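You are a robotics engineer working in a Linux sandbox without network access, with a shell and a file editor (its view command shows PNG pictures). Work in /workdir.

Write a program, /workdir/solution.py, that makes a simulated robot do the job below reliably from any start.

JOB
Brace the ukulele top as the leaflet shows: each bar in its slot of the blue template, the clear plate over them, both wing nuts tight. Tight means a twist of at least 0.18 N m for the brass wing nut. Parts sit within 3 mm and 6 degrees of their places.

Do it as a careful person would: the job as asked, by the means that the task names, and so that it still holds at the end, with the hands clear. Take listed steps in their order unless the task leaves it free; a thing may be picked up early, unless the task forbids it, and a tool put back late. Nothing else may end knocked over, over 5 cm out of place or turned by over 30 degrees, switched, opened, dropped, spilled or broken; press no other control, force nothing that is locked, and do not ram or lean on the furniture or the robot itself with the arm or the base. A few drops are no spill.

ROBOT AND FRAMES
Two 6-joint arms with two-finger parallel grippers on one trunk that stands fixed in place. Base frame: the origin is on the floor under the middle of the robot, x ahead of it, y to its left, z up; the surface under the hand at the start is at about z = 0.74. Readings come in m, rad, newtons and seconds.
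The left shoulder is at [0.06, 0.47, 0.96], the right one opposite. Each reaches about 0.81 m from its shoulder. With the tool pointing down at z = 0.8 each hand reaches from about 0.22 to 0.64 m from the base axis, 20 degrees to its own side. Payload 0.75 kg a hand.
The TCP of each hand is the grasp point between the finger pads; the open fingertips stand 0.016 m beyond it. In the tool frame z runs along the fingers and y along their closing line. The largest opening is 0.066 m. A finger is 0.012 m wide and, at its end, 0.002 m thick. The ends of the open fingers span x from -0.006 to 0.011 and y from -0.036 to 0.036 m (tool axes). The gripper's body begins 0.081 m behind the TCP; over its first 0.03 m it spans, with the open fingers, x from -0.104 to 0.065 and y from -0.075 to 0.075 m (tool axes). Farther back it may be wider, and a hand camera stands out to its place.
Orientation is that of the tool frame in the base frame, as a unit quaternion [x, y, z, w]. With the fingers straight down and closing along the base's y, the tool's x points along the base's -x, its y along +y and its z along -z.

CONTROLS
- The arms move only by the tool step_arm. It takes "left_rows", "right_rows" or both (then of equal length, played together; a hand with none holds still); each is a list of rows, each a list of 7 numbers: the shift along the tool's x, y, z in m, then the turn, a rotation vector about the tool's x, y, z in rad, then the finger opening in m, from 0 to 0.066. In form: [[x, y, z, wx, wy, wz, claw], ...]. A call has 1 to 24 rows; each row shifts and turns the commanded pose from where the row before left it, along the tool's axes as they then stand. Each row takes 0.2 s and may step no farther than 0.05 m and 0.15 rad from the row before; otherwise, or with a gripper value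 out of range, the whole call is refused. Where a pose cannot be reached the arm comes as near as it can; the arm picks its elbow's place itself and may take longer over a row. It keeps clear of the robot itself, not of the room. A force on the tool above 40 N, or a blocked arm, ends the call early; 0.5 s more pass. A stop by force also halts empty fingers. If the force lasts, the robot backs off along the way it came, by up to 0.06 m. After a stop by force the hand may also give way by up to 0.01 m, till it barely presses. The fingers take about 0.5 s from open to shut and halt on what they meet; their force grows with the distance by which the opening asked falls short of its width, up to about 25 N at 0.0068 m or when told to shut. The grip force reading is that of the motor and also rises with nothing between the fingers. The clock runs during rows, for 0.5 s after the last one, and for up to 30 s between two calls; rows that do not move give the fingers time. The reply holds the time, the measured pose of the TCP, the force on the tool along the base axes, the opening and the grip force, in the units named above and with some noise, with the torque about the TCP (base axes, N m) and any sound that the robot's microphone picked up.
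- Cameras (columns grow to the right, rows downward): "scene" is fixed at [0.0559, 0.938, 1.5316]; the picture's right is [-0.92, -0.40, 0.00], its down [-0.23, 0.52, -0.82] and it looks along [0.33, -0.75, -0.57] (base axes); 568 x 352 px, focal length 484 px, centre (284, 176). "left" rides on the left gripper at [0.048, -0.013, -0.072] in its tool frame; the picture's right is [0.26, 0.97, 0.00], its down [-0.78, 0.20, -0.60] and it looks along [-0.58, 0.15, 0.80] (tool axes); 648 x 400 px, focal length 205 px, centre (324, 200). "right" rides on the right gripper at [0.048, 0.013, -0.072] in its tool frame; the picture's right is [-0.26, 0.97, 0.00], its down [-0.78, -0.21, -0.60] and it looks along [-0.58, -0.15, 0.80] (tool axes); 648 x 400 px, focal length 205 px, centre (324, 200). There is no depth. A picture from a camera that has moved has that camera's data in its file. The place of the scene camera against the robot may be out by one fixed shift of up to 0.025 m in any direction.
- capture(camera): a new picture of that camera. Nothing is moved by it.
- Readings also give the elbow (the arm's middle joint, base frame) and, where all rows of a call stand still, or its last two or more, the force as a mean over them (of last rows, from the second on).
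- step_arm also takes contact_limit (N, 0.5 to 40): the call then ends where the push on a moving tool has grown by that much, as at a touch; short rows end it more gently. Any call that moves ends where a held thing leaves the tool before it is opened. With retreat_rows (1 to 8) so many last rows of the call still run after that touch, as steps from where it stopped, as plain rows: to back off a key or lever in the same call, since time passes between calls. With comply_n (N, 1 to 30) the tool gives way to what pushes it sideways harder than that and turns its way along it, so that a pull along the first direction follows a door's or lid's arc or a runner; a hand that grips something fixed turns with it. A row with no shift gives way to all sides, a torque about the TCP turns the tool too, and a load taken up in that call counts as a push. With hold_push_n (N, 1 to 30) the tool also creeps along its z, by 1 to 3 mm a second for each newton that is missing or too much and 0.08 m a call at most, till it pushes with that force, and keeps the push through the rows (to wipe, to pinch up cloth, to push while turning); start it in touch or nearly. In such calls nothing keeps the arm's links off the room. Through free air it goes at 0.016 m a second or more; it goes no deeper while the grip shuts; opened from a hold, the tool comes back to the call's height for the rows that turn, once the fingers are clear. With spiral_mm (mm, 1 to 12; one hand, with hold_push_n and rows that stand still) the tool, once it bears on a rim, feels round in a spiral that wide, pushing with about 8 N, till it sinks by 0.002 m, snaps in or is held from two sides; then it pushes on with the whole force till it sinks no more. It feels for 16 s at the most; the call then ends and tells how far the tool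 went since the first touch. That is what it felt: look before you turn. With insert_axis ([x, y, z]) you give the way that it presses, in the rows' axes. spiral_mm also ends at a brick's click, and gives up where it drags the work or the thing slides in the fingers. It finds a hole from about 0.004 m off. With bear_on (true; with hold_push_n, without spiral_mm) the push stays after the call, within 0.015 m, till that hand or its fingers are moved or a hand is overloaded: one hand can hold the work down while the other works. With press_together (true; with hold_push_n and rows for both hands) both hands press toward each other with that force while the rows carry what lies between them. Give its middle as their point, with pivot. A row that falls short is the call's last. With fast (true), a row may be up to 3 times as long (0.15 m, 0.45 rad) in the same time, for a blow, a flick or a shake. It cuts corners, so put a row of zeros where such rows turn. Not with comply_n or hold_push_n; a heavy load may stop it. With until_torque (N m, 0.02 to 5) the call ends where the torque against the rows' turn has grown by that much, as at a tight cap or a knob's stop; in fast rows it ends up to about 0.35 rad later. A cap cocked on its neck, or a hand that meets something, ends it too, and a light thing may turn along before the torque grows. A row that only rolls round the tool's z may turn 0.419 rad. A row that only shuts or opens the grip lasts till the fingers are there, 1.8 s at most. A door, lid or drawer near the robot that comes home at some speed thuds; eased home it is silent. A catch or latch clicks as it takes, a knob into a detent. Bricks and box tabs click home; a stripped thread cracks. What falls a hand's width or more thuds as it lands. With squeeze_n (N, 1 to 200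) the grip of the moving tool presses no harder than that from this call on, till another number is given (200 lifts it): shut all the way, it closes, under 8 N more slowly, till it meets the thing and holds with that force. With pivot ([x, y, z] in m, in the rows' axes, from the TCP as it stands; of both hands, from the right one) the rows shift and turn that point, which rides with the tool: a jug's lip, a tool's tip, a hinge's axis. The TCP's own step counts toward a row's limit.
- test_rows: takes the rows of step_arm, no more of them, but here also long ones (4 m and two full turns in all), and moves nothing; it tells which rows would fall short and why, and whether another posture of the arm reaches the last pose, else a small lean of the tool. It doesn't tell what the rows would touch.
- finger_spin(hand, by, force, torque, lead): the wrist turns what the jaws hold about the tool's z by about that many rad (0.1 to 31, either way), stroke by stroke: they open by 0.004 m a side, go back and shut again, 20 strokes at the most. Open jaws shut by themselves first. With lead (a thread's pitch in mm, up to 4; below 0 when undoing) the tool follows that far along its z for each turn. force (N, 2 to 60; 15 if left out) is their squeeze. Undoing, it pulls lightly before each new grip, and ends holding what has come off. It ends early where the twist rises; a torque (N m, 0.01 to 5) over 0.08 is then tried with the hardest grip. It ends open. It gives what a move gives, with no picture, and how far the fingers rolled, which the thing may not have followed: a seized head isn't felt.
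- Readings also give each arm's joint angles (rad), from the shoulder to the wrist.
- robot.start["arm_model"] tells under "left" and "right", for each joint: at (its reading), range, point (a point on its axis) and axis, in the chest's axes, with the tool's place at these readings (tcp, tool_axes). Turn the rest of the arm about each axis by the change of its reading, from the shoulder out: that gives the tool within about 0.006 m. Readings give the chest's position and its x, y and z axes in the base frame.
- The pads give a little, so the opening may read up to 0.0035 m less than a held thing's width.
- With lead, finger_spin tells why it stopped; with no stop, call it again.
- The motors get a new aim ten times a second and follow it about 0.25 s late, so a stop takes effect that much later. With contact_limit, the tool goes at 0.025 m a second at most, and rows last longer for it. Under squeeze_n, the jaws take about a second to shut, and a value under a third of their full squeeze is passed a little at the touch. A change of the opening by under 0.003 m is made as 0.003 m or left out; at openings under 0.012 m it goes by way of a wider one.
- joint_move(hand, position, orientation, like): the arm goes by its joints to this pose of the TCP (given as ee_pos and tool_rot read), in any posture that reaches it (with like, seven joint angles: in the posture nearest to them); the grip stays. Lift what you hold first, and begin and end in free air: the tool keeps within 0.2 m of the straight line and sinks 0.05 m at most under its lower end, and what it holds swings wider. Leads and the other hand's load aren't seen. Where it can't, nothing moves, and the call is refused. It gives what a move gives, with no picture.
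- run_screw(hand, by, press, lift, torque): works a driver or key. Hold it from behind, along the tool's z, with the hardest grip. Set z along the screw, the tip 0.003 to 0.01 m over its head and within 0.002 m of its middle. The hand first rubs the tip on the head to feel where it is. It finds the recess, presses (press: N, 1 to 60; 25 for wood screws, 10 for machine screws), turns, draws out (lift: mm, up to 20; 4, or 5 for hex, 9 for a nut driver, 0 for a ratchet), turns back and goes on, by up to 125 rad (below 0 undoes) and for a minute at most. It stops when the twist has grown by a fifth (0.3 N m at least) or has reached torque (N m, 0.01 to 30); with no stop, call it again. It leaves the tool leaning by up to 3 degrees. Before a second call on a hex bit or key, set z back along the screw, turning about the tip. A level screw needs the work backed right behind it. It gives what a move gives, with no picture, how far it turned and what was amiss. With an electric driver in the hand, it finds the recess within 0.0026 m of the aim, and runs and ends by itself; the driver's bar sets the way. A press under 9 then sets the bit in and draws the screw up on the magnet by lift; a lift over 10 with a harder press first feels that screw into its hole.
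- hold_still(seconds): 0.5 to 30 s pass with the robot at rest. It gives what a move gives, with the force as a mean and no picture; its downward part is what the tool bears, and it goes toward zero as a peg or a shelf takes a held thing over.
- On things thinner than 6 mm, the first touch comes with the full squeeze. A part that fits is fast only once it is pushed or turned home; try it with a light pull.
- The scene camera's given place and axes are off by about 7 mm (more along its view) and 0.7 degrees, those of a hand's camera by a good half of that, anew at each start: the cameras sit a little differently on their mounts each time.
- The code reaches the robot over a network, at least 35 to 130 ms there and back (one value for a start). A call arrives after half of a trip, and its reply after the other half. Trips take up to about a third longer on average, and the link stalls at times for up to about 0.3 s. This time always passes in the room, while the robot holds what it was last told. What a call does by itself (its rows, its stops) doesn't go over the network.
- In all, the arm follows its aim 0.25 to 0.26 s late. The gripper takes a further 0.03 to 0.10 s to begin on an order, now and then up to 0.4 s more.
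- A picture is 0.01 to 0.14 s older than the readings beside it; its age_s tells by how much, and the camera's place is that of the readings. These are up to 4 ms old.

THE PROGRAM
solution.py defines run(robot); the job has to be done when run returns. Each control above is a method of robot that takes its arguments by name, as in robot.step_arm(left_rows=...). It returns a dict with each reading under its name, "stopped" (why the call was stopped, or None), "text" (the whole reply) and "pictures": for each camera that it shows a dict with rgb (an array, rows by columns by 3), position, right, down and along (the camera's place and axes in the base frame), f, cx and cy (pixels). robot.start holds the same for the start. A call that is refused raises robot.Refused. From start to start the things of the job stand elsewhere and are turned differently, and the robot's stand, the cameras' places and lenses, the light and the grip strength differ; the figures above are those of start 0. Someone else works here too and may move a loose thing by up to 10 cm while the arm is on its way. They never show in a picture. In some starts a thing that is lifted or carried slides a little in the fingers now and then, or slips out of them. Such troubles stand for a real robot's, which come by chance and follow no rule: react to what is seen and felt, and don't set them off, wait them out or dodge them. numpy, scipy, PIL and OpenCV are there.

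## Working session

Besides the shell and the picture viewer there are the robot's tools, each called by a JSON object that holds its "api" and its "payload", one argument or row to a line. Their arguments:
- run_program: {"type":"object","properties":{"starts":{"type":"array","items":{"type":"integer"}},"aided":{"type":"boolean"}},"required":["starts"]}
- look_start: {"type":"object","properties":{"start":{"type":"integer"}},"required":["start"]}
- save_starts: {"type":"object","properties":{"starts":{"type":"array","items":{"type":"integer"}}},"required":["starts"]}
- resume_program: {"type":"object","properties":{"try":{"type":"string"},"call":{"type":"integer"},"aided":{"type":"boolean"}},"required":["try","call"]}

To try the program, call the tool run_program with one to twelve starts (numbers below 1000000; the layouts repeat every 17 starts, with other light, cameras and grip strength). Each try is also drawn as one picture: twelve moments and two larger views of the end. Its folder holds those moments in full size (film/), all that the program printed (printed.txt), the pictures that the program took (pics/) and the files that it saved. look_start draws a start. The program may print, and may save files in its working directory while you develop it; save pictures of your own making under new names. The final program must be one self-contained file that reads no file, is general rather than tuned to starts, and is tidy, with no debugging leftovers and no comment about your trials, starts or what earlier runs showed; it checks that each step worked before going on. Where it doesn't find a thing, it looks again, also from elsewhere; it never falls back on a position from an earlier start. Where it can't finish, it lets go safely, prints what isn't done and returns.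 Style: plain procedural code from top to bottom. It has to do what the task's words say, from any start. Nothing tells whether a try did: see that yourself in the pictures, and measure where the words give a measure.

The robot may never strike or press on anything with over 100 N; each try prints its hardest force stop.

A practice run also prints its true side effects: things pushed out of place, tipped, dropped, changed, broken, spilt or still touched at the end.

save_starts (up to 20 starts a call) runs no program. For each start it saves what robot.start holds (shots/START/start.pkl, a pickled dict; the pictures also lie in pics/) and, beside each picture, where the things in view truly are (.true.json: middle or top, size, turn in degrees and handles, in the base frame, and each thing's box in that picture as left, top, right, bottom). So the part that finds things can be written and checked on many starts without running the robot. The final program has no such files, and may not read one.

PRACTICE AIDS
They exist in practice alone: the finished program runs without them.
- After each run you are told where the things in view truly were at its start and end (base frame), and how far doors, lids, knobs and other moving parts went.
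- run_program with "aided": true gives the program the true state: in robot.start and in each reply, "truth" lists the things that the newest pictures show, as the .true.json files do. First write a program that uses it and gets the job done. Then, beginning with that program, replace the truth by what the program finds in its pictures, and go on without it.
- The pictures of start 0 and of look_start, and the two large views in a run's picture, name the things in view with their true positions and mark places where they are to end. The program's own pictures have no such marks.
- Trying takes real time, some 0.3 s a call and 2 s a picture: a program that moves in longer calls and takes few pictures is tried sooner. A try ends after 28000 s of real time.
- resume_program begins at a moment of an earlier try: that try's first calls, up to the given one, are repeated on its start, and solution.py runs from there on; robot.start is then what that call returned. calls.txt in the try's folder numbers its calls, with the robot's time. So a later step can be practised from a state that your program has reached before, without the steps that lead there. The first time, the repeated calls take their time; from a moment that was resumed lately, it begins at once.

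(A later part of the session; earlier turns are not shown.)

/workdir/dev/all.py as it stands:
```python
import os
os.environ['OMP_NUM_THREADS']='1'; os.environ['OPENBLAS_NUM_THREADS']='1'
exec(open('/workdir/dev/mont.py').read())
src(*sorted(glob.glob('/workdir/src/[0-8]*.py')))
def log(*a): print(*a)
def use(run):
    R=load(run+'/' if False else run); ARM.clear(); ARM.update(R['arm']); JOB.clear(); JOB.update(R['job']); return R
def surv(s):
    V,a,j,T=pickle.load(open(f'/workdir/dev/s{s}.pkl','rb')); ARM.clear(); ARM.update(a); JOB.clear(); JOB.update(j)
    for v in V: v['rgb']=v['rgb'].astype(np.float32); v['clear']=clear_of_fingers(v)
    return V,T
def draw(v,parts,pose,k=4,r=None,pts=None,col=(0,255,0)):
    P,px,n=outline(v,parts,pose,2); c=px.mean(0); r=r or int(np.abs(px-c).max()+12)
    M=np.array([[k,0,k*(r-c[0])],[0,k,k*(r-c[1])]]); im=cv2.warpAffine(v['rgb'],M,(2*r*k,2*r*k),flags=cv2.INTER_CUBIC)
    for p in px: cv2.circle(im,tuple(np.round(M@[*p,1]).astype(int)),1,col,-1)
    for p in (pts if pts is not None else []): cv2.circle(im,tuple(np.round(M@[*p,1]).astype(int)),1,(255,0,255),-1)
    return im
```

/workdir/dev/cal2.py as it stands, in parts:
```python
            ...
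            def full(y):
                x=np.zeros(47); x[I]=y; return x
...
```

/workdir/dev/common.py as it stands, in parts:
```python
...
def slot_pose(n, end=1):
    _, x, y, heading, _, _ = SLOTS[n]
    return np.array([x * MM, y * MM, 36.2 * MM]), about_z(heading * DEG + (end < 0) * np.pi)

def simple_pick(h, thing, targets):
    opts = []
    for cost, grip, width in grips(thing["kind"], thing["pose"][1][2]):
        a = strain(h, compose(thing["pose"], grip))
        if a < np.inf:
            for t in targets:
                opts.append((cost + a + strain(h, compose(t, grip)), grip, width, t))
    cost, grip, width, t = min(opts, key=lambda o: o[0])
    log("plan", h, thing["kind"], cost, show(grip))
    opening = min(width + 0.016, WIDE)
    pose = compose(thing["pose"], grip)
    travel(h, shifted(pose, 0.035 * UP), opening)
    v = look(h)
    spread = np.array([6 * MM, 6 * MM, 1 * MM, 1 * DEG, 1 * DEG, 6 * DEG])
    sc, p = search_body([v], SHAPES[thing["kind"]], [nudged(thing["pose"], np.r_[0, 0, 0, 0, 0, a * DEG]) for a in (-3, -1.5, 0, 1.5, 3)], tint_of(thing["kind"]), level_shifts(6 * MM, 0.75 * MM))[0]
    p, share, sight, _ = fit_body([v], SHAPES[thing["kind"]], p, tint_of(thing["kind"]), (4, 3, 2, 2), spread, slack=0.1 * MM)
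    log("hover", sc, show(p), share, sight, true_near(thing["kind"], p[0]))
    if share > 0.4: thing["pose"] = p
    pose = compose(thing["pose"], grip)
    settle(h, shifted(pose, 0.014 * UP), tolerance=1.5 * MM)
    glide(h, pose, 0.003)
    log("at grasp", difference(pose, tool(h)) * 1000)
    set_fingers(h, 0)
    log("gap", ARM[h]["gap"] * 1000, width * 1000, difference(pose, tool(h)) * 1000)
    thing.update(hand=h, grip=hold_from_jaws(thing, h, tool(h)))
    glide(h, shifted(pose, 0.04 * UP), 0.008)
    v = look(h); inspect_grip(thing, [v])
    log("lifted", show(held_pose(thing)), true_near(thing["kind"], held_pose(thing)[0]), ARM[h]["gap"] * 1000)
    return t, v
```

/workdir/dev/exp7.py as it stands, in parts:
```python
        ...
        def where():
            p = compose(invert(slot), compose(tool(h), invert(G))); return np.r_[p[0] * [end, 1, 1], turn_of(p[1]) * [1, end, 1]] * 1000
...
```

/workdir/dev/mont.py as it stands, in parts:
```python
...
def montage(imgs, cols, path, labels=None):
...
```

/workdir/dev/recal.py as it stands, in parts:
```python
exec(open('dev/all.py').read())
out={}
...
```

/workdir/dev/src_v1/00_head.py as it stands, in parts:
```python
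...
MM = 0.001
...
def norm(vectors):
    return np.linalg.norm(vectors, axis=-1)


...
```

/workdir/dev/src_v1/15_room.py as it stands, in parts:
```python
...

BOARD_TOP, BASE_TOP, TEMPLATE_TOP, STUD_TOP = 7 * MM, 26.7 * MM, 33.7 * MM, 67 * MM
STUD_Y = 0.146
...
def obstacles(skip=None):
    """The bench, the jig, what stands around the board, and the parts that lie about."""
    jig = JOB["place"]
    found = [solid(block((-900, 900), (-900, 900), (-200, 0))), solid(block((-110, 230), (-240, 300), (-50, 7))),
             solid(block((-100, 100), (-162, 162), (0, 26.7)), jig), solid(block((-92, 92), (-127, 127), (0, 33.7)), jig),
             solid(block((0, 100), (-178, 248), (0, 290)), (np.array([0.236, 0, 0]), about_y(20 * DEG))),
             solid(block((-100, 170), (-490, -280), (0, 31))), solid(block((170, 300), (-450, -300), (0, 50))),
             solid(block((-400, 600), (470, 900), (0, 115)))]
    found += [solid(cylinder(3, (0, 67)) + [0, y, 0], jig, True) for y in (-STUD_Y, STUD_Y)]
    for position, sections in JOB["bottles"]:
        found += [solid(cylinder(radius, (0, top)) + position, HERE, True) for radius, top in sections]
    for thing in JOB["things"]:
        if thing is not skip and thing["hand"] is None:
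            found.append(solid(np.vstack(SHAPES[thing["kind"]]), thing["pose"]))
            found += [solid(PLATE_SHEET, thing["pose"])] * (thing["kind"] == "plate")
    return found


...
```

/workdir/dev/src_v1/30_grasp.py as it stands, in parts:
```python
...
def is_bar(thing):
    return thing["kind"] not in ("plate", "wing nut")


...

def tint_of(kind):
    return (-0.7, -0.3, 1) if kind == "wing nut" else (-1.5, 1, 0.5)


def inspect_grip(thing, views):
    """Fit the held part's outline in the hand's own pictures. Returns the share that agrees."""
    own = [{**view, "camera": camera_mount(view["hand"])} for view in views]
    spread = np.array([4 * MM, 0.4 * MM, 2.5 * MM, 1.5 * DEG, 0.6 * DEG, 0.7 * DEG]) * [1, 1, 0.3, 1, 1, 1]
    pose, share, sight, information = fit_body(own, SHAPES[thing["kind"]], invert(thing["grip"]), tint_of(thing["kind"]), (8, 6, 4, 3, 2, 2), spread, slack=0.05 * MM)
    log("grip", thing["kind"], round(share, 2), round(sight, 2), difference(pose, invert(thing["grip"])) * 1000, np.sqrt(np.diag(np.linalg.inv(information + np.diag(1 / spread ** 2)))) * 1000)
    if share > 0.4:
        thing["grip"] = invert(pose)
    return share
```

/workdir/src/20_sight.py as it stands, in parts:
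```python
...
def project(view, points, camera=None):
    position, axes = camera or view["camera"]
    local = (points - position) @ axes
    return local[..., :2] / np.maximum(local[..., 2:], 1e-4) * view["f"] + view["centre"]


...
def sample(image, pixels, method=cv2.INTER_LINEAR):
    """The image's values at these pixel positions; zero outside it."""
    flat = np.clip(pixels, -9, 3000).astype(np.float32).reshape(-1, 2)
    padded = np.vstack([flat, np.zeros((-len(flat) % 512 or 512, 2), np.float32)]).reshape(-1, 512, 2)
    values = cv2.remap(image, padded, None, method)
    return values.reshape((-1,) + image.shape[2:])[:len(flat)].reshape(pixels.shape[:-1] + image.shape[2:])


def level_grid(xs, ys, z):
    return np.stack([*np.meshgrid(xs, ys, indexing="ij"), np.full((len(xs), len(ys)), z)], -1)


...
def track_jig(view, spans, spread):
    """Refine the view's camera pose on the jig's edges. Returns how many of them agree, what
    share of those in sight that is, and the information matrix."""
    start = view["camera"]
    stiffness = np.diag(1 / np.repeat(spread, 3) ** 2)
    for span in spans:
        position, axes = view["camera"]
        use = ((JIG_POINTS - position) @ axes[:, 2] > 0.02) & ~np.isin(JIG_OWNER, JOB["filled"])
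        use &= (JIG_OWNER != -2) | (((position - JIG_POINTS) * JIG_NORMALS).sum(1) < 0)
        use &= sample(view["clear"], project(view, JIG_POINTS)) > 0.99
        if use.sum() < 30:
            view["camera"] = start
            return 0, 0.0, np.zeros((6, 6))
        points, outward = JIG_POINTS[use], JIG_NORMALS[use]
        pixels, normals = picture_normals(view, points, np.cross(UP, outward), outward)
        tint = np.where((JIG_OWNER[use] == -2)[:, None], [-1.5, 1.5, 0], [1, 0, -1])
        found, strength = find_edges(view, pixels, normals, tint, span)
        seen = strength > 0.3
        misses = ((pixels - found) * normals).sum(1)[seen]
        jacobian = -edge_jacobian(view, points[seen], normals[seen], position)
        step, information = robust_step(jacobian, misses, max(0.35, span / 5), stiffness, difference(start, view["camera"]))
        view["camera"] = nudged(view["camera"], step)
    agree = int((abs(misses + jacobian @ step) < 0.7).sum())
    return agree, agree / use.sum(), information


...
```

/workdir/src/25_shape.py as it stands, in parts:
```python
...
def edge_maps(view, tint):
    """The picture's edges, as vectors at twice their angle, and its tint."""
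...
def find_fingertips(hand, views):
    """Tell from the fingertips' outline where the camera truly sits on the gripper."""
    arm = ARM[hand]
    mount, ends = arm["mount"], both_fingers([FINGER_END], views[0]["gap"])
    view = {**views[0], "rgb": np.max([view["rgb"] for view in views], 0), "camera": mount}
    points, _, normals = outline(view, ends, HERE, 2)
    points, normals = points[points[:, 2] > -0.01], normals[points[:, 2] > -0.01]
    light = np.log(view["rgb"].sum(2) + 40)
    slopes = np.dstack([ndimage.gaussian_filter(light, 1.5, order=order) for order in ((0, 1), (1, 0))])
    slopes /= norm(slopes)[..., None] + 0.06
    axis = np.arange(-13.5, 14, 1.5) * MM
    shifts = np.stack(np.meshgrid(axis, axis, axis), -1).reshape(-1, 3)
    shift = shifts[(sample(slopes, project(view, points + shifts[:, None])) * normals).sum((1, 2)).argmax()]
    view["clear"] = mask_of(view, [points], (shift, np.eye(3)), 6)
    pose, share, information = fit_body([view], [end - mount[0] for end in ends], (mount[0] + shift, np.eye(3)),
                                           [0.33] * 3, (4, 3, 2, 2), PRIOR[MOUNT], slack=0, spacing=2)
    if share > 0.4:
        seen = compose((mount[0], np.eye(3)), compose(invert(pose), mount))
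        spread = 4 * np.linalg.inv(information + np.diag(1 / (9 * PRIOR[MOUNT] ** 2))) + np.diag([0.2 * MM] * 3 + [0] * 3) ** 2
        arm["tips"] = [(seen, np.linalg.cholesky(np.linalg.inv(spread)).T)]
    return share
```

```bash
cd /workdir && sed -i 's/26.7 \* MM, 33.7 \* MM/27 * MM, 34 * MM/; s/(0, 26.7))/(0, 27))/; s/(0, 33.7))/(0, 34))/' src/15_room.py && sed -i 's/\[-1.5, 1.5, 0\], \[1, 0, -1\])/[-0.9, 0.9, 0], [0.4, 0, -0.4])/' src/20_sight.py && sed -i 's/36.2 \* MM/36.4 * MM/' dev/common.py && python3 dev/recal.py | cut -c1-900 && cat > src/27_find.py <<'E'
# ---------------------------------------------------------------- finding the parts

CELL = 1.5 * MM


def tint_of(kind):
    return (-0.7, -0.3, 1) if kind == "wing nut" else (-1.5, 1, 0.5)


def standout(views, tint, grid):
    """How much warmer than its surroundings each point of a level grid looks, in all views at once."""
    total, least, weight = np.zeros(grid.shape[:2]), np.ones(grid.shape[:2]), np.full(grid.shape[:2], 1e-3)
    for view in views:
        pixels, ray = project(view, grid), view["camera"][0] - grid
        valid = (sample(view["clear"], pixels) > 0.99) & (ray[..., 2] > 0.45 * norm(ray)) & (norm(ray) < 0.36)
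        if valid.any():
            shade = sample(edge_maps(view, tint)[1], pixels)
            shade = np.clip(np.where(valid, shade, np.median(shade[valid])) * 100 + 160, 0, 255).astype(np.uint8)
            warmer = np.clip((cv2.medianBlur(shade, 23) - shade.astype(float) - 2) / 18, 0, 1)
            share = valid * (0.2 * ray[..., 2] / norm(ray) ** 2) ** 2
            total, weight, least = total + share * warmer, weight + share, np.where(valid, np.minimum(least, warmer), least)
    return (total / weight * (0.6 + 0.4 * np.sqrt(least))).astype(np.float32)
E
python3 - <<'E'
s=open('src/30_grasp.py').read()
a=s.index('def tint_of'); b=s.index('def inspect_grip')
s=s[:a]+s[b:]
s=s.replace("pose, share, sight, information = fit_body","pose, share, information = fit_body").replace(" round(sight, 2),","")
open('src/30_grasp.py','w').write(s)
s=open('dev/common.py').read().replace("p, share, sight, _ = fit_body","p, share, _ = fit_body").replace("share, sight, true","share, true")
open('dev/common.py','w').write(s)
exec(open('dev/all.py').read())
out=[]
for s in (2,4,6,11,13,7):
    V,T=surv(s); V=[v for v in V if v['tag']=='survey']; t=time.time()
    xs,ys=np.arange(0.32,-0.16,-CELL),np.arange(0.4,-0.33,-CELL)
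    m=[standout(V,tint_of(k),level_grid(xs,ys,z)) for k,z in (('bar',0.012),('bar',0.004),('wing nut',0.008))]
    out.append(np.dstack(m)*255); print(time.time()-t)
montage(out,3,'v/a.png',(2,4,6,11,13,7))
E
```

```text
[{'name': 'fretboard oil bottle', 'centre': [0.408, 0.275, 0.78], 'size': [0.028, 0.028, 0.08], 'yaw': -90.0, 'tilt': 0, 'foot_top_z': [0.74, 0.82], 'p': array([0.04, 0.34, 0.04])}, {'name': 'fret wax bottle', 'centre': [0.333, 0.275, 0.766], 'size': [0.046, 0.046, 0.052], 'yaw': -90.0, 'tilt': 0, 'foot_top_z': [0.74, 0.792], 'p': array([-0.03,  0.34,  0.03])}, {'name': 'string cleaner bottle', 'centre': [0.478, 0.275, 0.782], 'size': [0.022, 0.022, 0.085], 'yaw': -90.0, 'tilt': 0, 'foot_top_z': [0.74, 0.825], 'p': array([0.11, 0.34, 0.04])}, {'name': 'guitar polish bottle', 'centre': [0.553, 0.275, 0.79], 'size': [0.038, 0.038, 0.1], 'yaw': -90.0, 'tilt': 0, 'foot_top_z': [0.74, 0.84], 'p': array([0.19, 0.34, 0.05])}, {'name': 'green job board', 'centre': [0.423, -0.035, 0.743], 'size': [0.54, 0.34, 0.007], 'yaw': -90.0, 'tilt': 0, 'foot_top_z': [0.74, 0.747], 'p': array([0.06, 0.03, 0.
1.6318373680114746
1.4202468395233154
1.3037312030792236
1.30385422706604
1.2995576858520508
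1.2766830921173096
```

View /workdir/v/a.png

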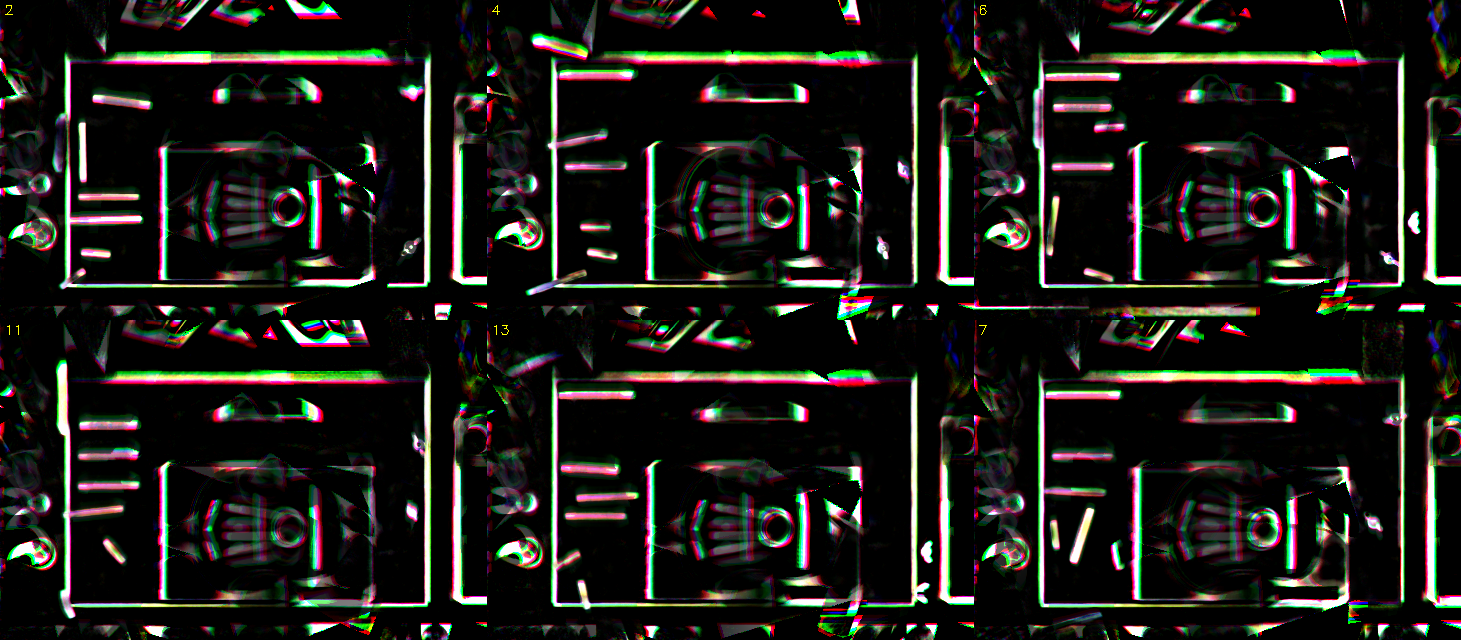

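```bash
cd /workdir && ls && ls src dev && wc -l src/*.py
```

```text
__pycache__
build.sh
dev
pics
runs
shots
solution.py
src
start0
v
dev:
all.py
ba.py
base0.py
cal.py
cal2.py
cal3.pkl
cal3.py
cal4.py
chk.py
common.py
ctl.py
exp1.py
exp2.py
exp3.py
exp4.py
exp5.py
exp6.py
exp7.py
fing.py
fix8.py
hook.py
j9.py
kin.py
layouts.py
load.py
mont.py
mounts.pkl
ortho.py
recal.py
s1.pkl
s11.pkl
s13.pkl
s14.pkl
s16.pkl
s2.pkl
s4.pkl
s5.pkl
s6.pkl
s7.pkl
s8.pkl
s9.pkl
sh2.py
shapes.py
src_v1
stiff.py
t_edges.py
tmp_fingers.py
tri.py
util.py
v8.pkl

src:
00_head.py
10_arm.py
12_parts.py
15_room.py
20_sight.py
25_shape.py
27_find.py
30_grasp.py
80_setup.py
   83 src/00_head.py
  182 src/10_arm.py
   65 src/12_parts.py
  106 src/15_room.py
  248 src/20_sight.py
  139 src/25_shape.py
   22 src/27_find.py
   68 src/30_grasp.py
  102 src/80_setup.py
 1015 total
```

```bash
cd /workdir && cat src/00_head.py src/10_arm.py src/12_parts.py src/15_room.py
```

```text
"""Brace the ukulele top: seven bars into their slots, the clear plate, two wing nuts.

Lengths are in metres. "World" is the jig's own frame: origin on the table under the
jig's middle, y along the instrument toward its lower bout, z up.
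"""
import cv2
import numpy as np
from scipy import ndimage
from scipy.interpolate import CubicSpline
from scipy.optimize import least_squares
from scipy.spatial.transform import Rotation

MM = 0.001
DEG = np.pi / 180
UP = np.array([0.0, 0.0, 1.0])
DOWN = np.diag([-1.0, 1.0, -1.0])          # tool axes with the fingers straight down
HANDS = ("left", "right")
SIDE = {"left": 1, "right": -1}
OTHER = {"left": "right", "right": "left"}
WIDE = 0.066                               # largest finger opening

JOB = {}                                   # the robot and what is known of the work
ARM = {}                                   # state and calibration of each arm


def turn(vector):
    return cv2.Rodrigues(np.asarray(vector, float))[0]


def turn_of(matrix):
    return Rotation.from_matrix(matrix).as_rotvec()


def about_x(angle):
    c, s = np.cos(angle), np.sin(angle)
    return np.array([[1, 0, 0], [0, c, -s], [0, s, c]])


def about_y(angle):
    c, s = np.cos(angle), np.sin(angle)
    return np.array([[c, 0, s], [0, 1, 0], [-s, 0, c]])


def about_z(angle):
    c, s = np.cos(angle), np.sin(angle)
    return np.array([[c, -s, 0], [s, c, 0], [0, 0, 1]])


def norm(vectors):
    return np.linalg.norm(vectors, axis=-1)


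def unit(vectors):
    return vectors / (norm(vectors)[..., None] + 1e-12)


def compose(a, b):
    """Pose b, given in frame a, expressed in a's parent. A pose is (position, axes)."""
    return a[0] + a[1] @ b[0], a[1] @ b[1]


def invert(pose):
    return -pose[1].T @ pose[0], pose[1].T


def carry(pose, points):
    return pose[0] + points @ pose[1].T


def shifted(pose, shift):
    return pose[0] + shift, pose[1]


def nudged(pose, step):
    """A pose shifted by step[:3] and turned about its own origin by step[3:]."""
    return pose[0] + step[:3], turn(step[3:]) @ pose[1]


def difference(a, b):
    """The step that nudges pose b onto pose a."""
    return np.r_[a[0] - b[0], turn_of(a[1] @ b[1].T)]


# ---------------------------------------------------------------- the arms

UPPER_ARM, FOREARM, WRIST_TO_TCP = 0.3059, 0.3000, 0.1997
ELBOW_CRANK = 0.1974
WRIST_AXES = np.array([[0.0, 0, 1], [0, 1, 0], [-1, 0, 0]])
# Joints: waist, upper arm's rise, elbow's bend, forearm roll, wrist pitch, wrist roll.
JOINT_LOW = np.array([-2.9, 0.19, 0.25, -2.0, 0.22, -2.95])
JOINT_HIGH = np.array([2.9, 2.2, 2.5, 2.0, 2.12, 2.95])
DEAD_BAND = np.array([3.0, 12.0, 8.0, 3.0, 3.0, 3.5]) * 1e-3     # half widths, from friction
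DROOP = np.array([0.0, 18.0, -3.0, 0.0, -5.0, 0.0]) * 1e-3
RUN_UP = 6e-3                               # least travel of a joint in a careful approach
SPARE = 0.03                                # how far past the limits a joint may be aimed

# Calibration: joint offsets, give under gravity, camera mount, pose of the jig.
OFFSET, GIVE, MOUNT, STAND = slice(0, 6), slice(6, 8), slice(8, 14), slice(14, 20)
PRIOR = np.r_[1e-4, [0.8 * DEG] * 2, [2.5 * DEG] * 3, 0.006, 0.006, [4 * MM] * 3, [0.3 * DEG] * 3,
              0.03, 0.03, 0.006, 0.4 * DEG, 0.4 * DEG, 5 * DEG]


def shoulder(hand):
    return np.array([0.06, 0.47 * SIDE[hand], 0.96])


def forward(hand, q):
    """Tool pose in the base frame for these joint angles."""
    upper = about_z(q[0]) @ about_y(-q[1])
    fore = upper @ about_y(q[2])
    axes = fore @ about_x(q[3]) @ about_y(q[4]) @ about_x(q[5]) @ WRIST_AXES
    return shoulder(hand) + upper[:, 0] * UPPER_ARM + fore[:, 0] * FOREARM + axes[:, 2] * WRIST_TO_TCP, axes


def inverse(hand, pose):
    """Joint angles for a tool pose in the base frame; a straight arm where it is too far."""
    d = pose[0] - WRIST_TO_TCP * pose[1][:, 2] - shoulder(hand)
    waist = np.arctan2(d[1], d[0])
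    bend = np.arccos(np.clip((d @ d - UPPER_ARM ** 2 - FOREARM ** 2) / (2 * UPPER_ARM * FOREARM), -1, 1))
    rise = np.arctan2(d[2], np.hypot(d[0], d[1])) + np.arctan2(FOREARM * np.sin(bend), UPPER_ARM + FOREARM * np.cos(bend))
    rest = (about_z(waist) @ about_y(bend - rise)).T @ pose[1]
    pitch = np.arccos(np.clip(rest[0, 2], -1, 1))
    roll = np.arctan2(rest[1, 2], -rest[2, 2])
    rest = (about_x(roll) @ about_y(pitch)).T @ rest
    return np.array([waist, rise, bend, roll, pitch, np.arctan2(rest[2, 1], rest[1, 1])])


def joint_errors(q, fit):
    """True joint angles less the ones that are read."""
    errors = fit[OFFSET].copy()
    errors[1] += fit[GIVE][0] * (np.cos(q[1]) - 0.8)
    errors[2] += fit[GIVE][1] * (np.cos(q[2] - q[1]) - 0.9)
    return errors


def jig_in_base(fit):
    return nudged(JOB["jig"], fit[STAND])


def tool_at(hand, q, fit=None):
    """True tool pose in the world for these joint readings."""
    fit = ARM[hand]["fit"] if fit is None else fit
    return compose(invert(jig_in_base(fit)), forward(hand, q + joint_errors(q, fit)))


def joints_for(hand, pose):
    """The joint readings at which the tool truly has this pose in the world."""
    fit = ARM[hand]["fit"]
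    q = inverse(hand, compose(jig_in_base(fit), pose))
    return q - joint_errors(q, fit)


def tool(hand):
    return tool_at(hand, ARM[hand]["q"])


def within_limits(q):
    return bool(np.all(q > JOINT_LOW) and np.all(q < JOINT_HIGH))


def reachable(hand, pose):
    return within_limits(joints_for(hand, pose))


def position_jacobian(hand, q):
    here = forward(hand, q)[0]
    return np.array([forward(hand, q + step)[0] - here for step in np.eye(6) * 1e-6]).T / 1e-6


def note(reply):
    """Take in a reply's readings; the finely read position sharpens the joint angles."""
    for hand in HANDS:
        a, mirror = reply[hand + "_joint angles"], -SIDE[hand]
        q = np.array([mirror * a[0], np.pi / 2 - ELBOW_CRANK - a[1], a[3] - ELBOW_CRANK, mirror * a[4], a[5], mirror * a[6]])
        jac = position_jacobian(hand, q)
        q += np.linalg.solve(jac.T @ jac + 0.04 * np.eye(6), jac.T @ (reply[hand + "_ee_pos"] - forward(hand, q)[0]))
        ARM[hand].update(q=q, gap=reply[hand + "_finger_gap"], force=np.array(reply[hand + "_ft_force"]),
                         torque=np.array(reply[hand + "_torque"]))
    return reply


def take_over(hand):
    """Start from where the arm stands, after the robot has set the commanded pose itself."""
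    arm = ARM[hand]
    arm.update(command=forward(hand, arm["q"]), goal=arm["q"].copy(), way=np.zeros(6), trim=DROOP.copy())


def play(hand, aims, opening=None, rest=0, **options):
    """Command a series of joint angles, one row or more for each. True if it ran to its end."""
    arm = ARM[hand]
    arm["opening"] = float(np.clip(arm["opening"] if opening is None else opening, 0, WIDE))
    rows = []
    for aim in list(aims) + list(aims[-1:]) * rest:
        (start, axes), end = arm["command"], forward(hand, np.clip(aim, JOINT_LOW - SPARE, JOINT_HIGH + SPARE))
        shift, spin = end[0] - start, turn_of(axes.T @ end[1])
        rolls = norm(spin[:2]) + norm(shift) < 1e-7
        count = int(max(norm(shift) / 0.049, norm(spin) / (0.41 if rolls else 0.149))) + 1
        for _ in range(count):
            row = np.r_[axes.T @ shift, spin] / count
            rows.append([*map(float, row * (abs(row) > 1e-8)), arm["opening"]])
            axes = axes @ turn(spin / count)
        arm["command"] = end
    for first in range(0, len(rows), 24):
        reply = note(JOB["robot"].step_arm(**{hand + "_rows": rows[first:first + 24]}, **options))
        if reply["stopped"] or "out of reach" in reply["text"]:
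            take_over(hand)
            return False
    return True


def follow(hand, path, opening=None, rest=0, **options):
    """Lead the joints along a path, aiming past it by the friction that holds each back."""
    arm = ARM[hand]
    aims = []
    for q in path:
        arm["way"] = np.where(abs(q - arm["goal"]) > 0.3e-3, np.sign(q - arm["goal"]), arm["way"])
        arm["goal"] = q
        aims.append(q + arm["way"] * DEAD_BAND + arm["trim"])
    return play(hand, aims, opening, rest, **options)


def line(hand, start, end, pace):
    """Joint path along the straight line between two poses, in steps of at most pace."""
    step = difference(end, start)
    count = int(max(norm(step[:3]) / pace, norm(step[3:]) / (4 * pace))) + 1
    return [joints_for(hand, nudged(start, step * (i + 1) / count)) for i in range(count)]


def aim_of(hand):
    return tool_at(hand, ARM[hand]["goal"])


def glide(hand, pose, pace=0.012, opening=None, rest=0):
    return follow(hand, line(hand, aim_of(hand), pose, pace), opening, rest)


def set_fingers(hand, opening, rest=1, **options):
    arm = ARM[hand]
    return play(hand, [inverse(hand, arm["command"])], opening, rest, **options)


def approach(hand, pose, back):
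    """Come to a pose from a little way back, so that friction holds each joint on a known side.
    The miss trims the aim of later moves; it is returned."""
    arm = ARM[hand]
    goal = joints_for(hand, pose)
    run_up = joints_for(hand, shifted(pose, back)) - goal
    start = np.where(abs(run_up) > RUN_UP, run_up, np.where(run_up > 1.5e-3, RUN_UP, -RUN_UP))
    run_up *= start * run_up > 0
    if follow(hand, [goal + start] * 2 + [goal + 0.6 * run_up + 0.4 * (start - run_up)]
              + [goal + share * run_up for share in (0.33, 0.17, 0.07, 0)]):
        arm["trim"] = np.clip(arm["trim"] + 0.75 * (goal - arm["q"]), -0.03, 0.03)
    return difference(pose, tool(hand))


def settle(hand, pose, back=0.015 * UP, tolerance=1 * MM, tries=4):
    """Approach a pose in free air until the miss across the way in is within tolerance."""
    for _ in range(tries):
        miss = approach(hand, pose, back)
        along = miss[:3] @ unit(back)
        if max(norm(miss[:3] - along * unit(back)), abs(along) / 2, 0.06 * norm(miss[3:])) < tolerance:
            return True
    return False


# ---------------------------------------------------------------- shapes

def block(xs, ys, zs):
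    """Corners of a box whose extents are given in mm."""
    return np.array([[x, y, z] for z in zs for y in ys for x in xs]) * MM


def frustum(near, far):
    """Corners of the solid between two rectangles, each (xs, ys, z) in mm."""
    return np.vstack([block(xs, ys, [z]) for xs, ys, z in (near, far)])


def prism(profile, width):
    return np.array([[x, y, z] for x, z in profile for y in (-width / 2, width / 2)]) * MM


def cylinder(radius, zs):
    a = np.arange(0, 360, 15) * DEG
    return np.vstack([np.c_[radius * np.cos(a), radius * np.sin(a), z + 0 * a] for z in zs]) * MM


def bar_shape(length, width):
    half = [(length / 2, -6.5), (length / 2, 0.5), (length / 2 - 12, 6.5)]
    return [prism(half + [(-x, z) for x, z in half], width)]


# Each part has its origin in its middle, x along its length and z up.
NUT_WING = np.array([(5.4, -7.8), (11.2, -6.1), (17, 2.5), (15, 8.5), (10, 7.1), (4.7, -0.3)])
SHAPES = {"long cross bar": bar_shape(108, 9), "short cross bar": bar_shape(84, 9),
          "long brace": bar_shape(88, 7), "short brace": bar_shape(42, 7),
          "wing nut": [cylinder(7.5, (-8.5, 0.5)), prism(NUT_WING, 3.2), prism(NUT_WING * [-1, 1], 3.2)],
          "plate": [block((-85, 85), (-10, 10), (-9, 9))]}          # seen by its wooden handle
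PLATE_SHEET = block((-160, 160), (-42, 42), (-17, -9))
HALF = {kind: np.vstack(parts).max(0) for kind, parts in SHAPES.items()}

# A finger, with y counted outward from its pad, and the rest of the gripper, in the tool frame.
TIP = np.array([3.4, 0, 16]) * MM
FINGER_END = frustum(((-1.55, 8.3), (0, 1.6), 16), ((-14.2, 15.6), (3.4, 17.3), -20))
FINGER_ROOT = [frustum(((-14.2, 15.6), (3.4, 17.3), -20), ((-22, 30), (6, 23), -49)),
               frustum(((-22, 30), (6, 23), -49), ((-26, 27), (7, 25), -66))]
FINGER = [frustum(((-1.6, 8.3), (0, 1.8), 16), ((-21, 23), (5.5, 26), -40)),
          frustum(((-21, 23), (5.5, 26), -40), ((-24, 31), (6, 26), -52)),
          frustum(((-24, 31), (6, 26), -52), ((-26, 24), (7, 27), -68))]
GRIPPER = [block((-26, 30), (-64, 64), (-81, -102)), block((-104, -45), (-28, 28), (-91, -135)),
           block((34, 65), (-25, 25), (-72, -95)), block((-32, 32), (-32, 32), (-102, -230))]


def both_fingers(parts, gap):
    return [(part + [0, gap / 2, 0]) * [1, side, 1] for side in (-1, 1) for part in parts]


def fill(corners, spacing):
    """A grid of points throughout a solid of eight corners."""
    solid = corners.reshape(2, 2, 2, 3)
    for axis in range(3):
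        near, far = solid.take([0], axis), solid.take([1], axis)
        count = int(norm(far - near).max() / spacing) + 2
        solid = np.concatenate([near + (far - near) * share for share in np.linspace(0, 1, count)], axis)
    return solid.reshape(-1, 3)


FINGER_POINTS = np.vstack([fill(part, 11 * MM) for part in FINGER])
GRIPPER_POINTS = np.vstack([fill(part, 17 * MM) for part in GRIPPER])


# ---------------------------------------------------------------- room to move

BOARD_TOP, BASE_TOP, TEMPLATE_TOP, STUD_TOP = 7 * MM, 27 * MM, 34 * MM, 67 * MM
STUD_Y = 0.146
HERE = (np.zeros(3), np.eye(3))


def solid(corners, pose=HERE, round_=False):
    """An obstacle: the box, or upright cylinder, that holds these points of a posed body."""
    low, high = corners.min(0), corners.max(0)
    return carry(pose, (low + high) / 2), pose[1], (high - low) / 2, round_


def obstacles(skip=None):
    """The bench, the jig, what stands around the board, and the parts that lie about."""
    jig = JOB["place"]
    found = [solid(block((-900, 900), (-900, 900), (-200, 0))), solid(block((-110, 230), (-240, 300), (-50, 7))),
             solid(block((-100, 100), (-162, 162), (0, 27)), jig), solid(block((-92, 92), (-127, 127), (0, 34)), jig),
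             solid(block((0, 100), (-178, 248), (0, 290)), (np.array([0.236, 0, 0]), about_y(20 * DEG))),
             solid(block((-100, 170), (-490, -280), (0, 31))), solid(block((170, 300), (-450, -300), (0, 50))),
             solid(block((-400, 600), (470, 900), (0, 115)))]
    found += [solid(cylinder(3, (0, 67)) + [0, y, 0], jig, True) for y in (-STUD_Y, STUD_Y)]
    for position, sections in JOB["bottles"]:
        found += [solid(cylinder(radius, (0, top)) + position, HERE, True) for radius, top in sections]
    for thing in JOB["things"]:
        if thing is not skip and thing["hand"] is None:
            found.append(solid(np.vstack(SHAPES[thing["kind"]]), thing["pose"]))
            found += [solid(PLATE_SHEET, thing["pose"])] * (thing["kind"] == "plate")
    return found


def distances(points, solids):
    """Distance from each point to the nearest obstacle, below zero inside it."""
    nearest = np.full(len(points), 0.05)
    low, high = points.min(0), points.max(0)
    for middle, axes, half, round_ in solids:
        reach = abs(axes) @ half + 0.05
        if np.all(middle - reach < high) and np.all(middle + reach > low):
            out = abs((points - middle) @ axes)
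            out = np.c_[norm(out[:, :2]), out[:, 2]] - half[1:] if round_ else out - half
            nearest = np.minimum(nearest, norm(np.maximum(out, 0)) + np.minimum(out.max(1), 0))
    return nearest


def hand_points(opening, thing=None, grip=None):
    """Points of a gripper and of what it holds, in the tool frame, with the margin that each needs."""
    points = np.vstack(both_fingers([FINGER_POINTS], opening) + [GRIPPER_POINTS])
    margins = 1 * MM + 0.06 * np.minimum(TIP[2] - points[:, 2], 0.1)
    if thing is None:
        return points, margins
    size = HALF[thing["kind"]] / MM
    load = fill(PLATE_SHEET if thing["kind"] == "plate" else block(*np.c_[-size, size]), 14 * MM)
    return np.vstack([points, carry(invert(grip), load)]), np.r_[margins, np.zeros(len(load))]


def clearance(pose, cloud, solids):
    return float((distances(carry(pose, cloud[0]), solids) - cloud[1]).min())


def load_of(hand):
    return next((thing for thing in JOB["things"] if thing["hand"] == hand), None)


def cloud_of(hand, opening=None):
    thing = load_of(hand)
    gap = ARM[hand]["gap"] if opening is None else max(opening, ARM[hand]["gap"])
    return hand_points(gap, thing, thing and thing["grip"])


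def joint_path(corners, speed):
    path, limits = [], speed * np.array([0.075, 0.075, 0.1, 0.12, 0.12, 0.13])
    for a, b in zip(corners, corners[1:]):
        count = int(np.ceil((abs(b - a) / limits).max() - 1e-6))
        path += [a + (b - a) * (i + 1) / count for i in range(count)]
    return path or [corners[-1]]


def travel(hand, pose, opening=None, speed=1.0):
    """Take the hand to a pose by the lowest way that keeps clear of everything."""
    start, goal = ARM[hand]["goal"], joints_for(hand, pose)
    ends, cloud, solids = (aim_of(hand), pose), cloud_of(hand, opening), obstacles()
    room = [clearance(end, cloud, solids) for end in ends]
    base = carry(invert(JOB["jig"]), shoulder(hand))
    best = (-1.0, None)
    for height, retreat in [(0, 0), (0.09, 0), (0.13, 0), (0.17, 0), (0.15, 0.05), (0.2, 0.1), (0.26, 0.12)]:
        vias = [shifted(end, max(height - end[0][2], 0) * UP + retreat * unit((base - end[0]) * [1, 1, 0])) for end in ends]
        corners = [start] + [np.clip(joints_for(hand, via), JOINT_LOW, JOINT_HIGH) for via in vias] + [goal]
        spare = 0.0
        for q in joint_path(corners, 0.5):
            at = tool_at(hand, q)
            need = min([0.018] + [r - 2 * MM + 0.15 * norm(difference(at, end) * [1, 1, 1, 0.1, 0.1, 0.1]) for r, end in zip(room, ends)])
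            spare = min(spare, clearance(at, cloud, solids) - need)
        if spare > best[0]:
            best = spare, corners
        if spare == 0:
            break
    return follow(hand, joint_path(best[1], speed), opening, rest=1)


def park(hand):
    """Take the hand out of the other's way."""
    pose = compose(invert(JOB["jig"]), (np.array([0.27, 0.44 * SIDE[hand], 1.0]), DOWN))
    if norm(tool(hand)[0] - pose[0]) > 0.04:
        travel(hand, pose)
```

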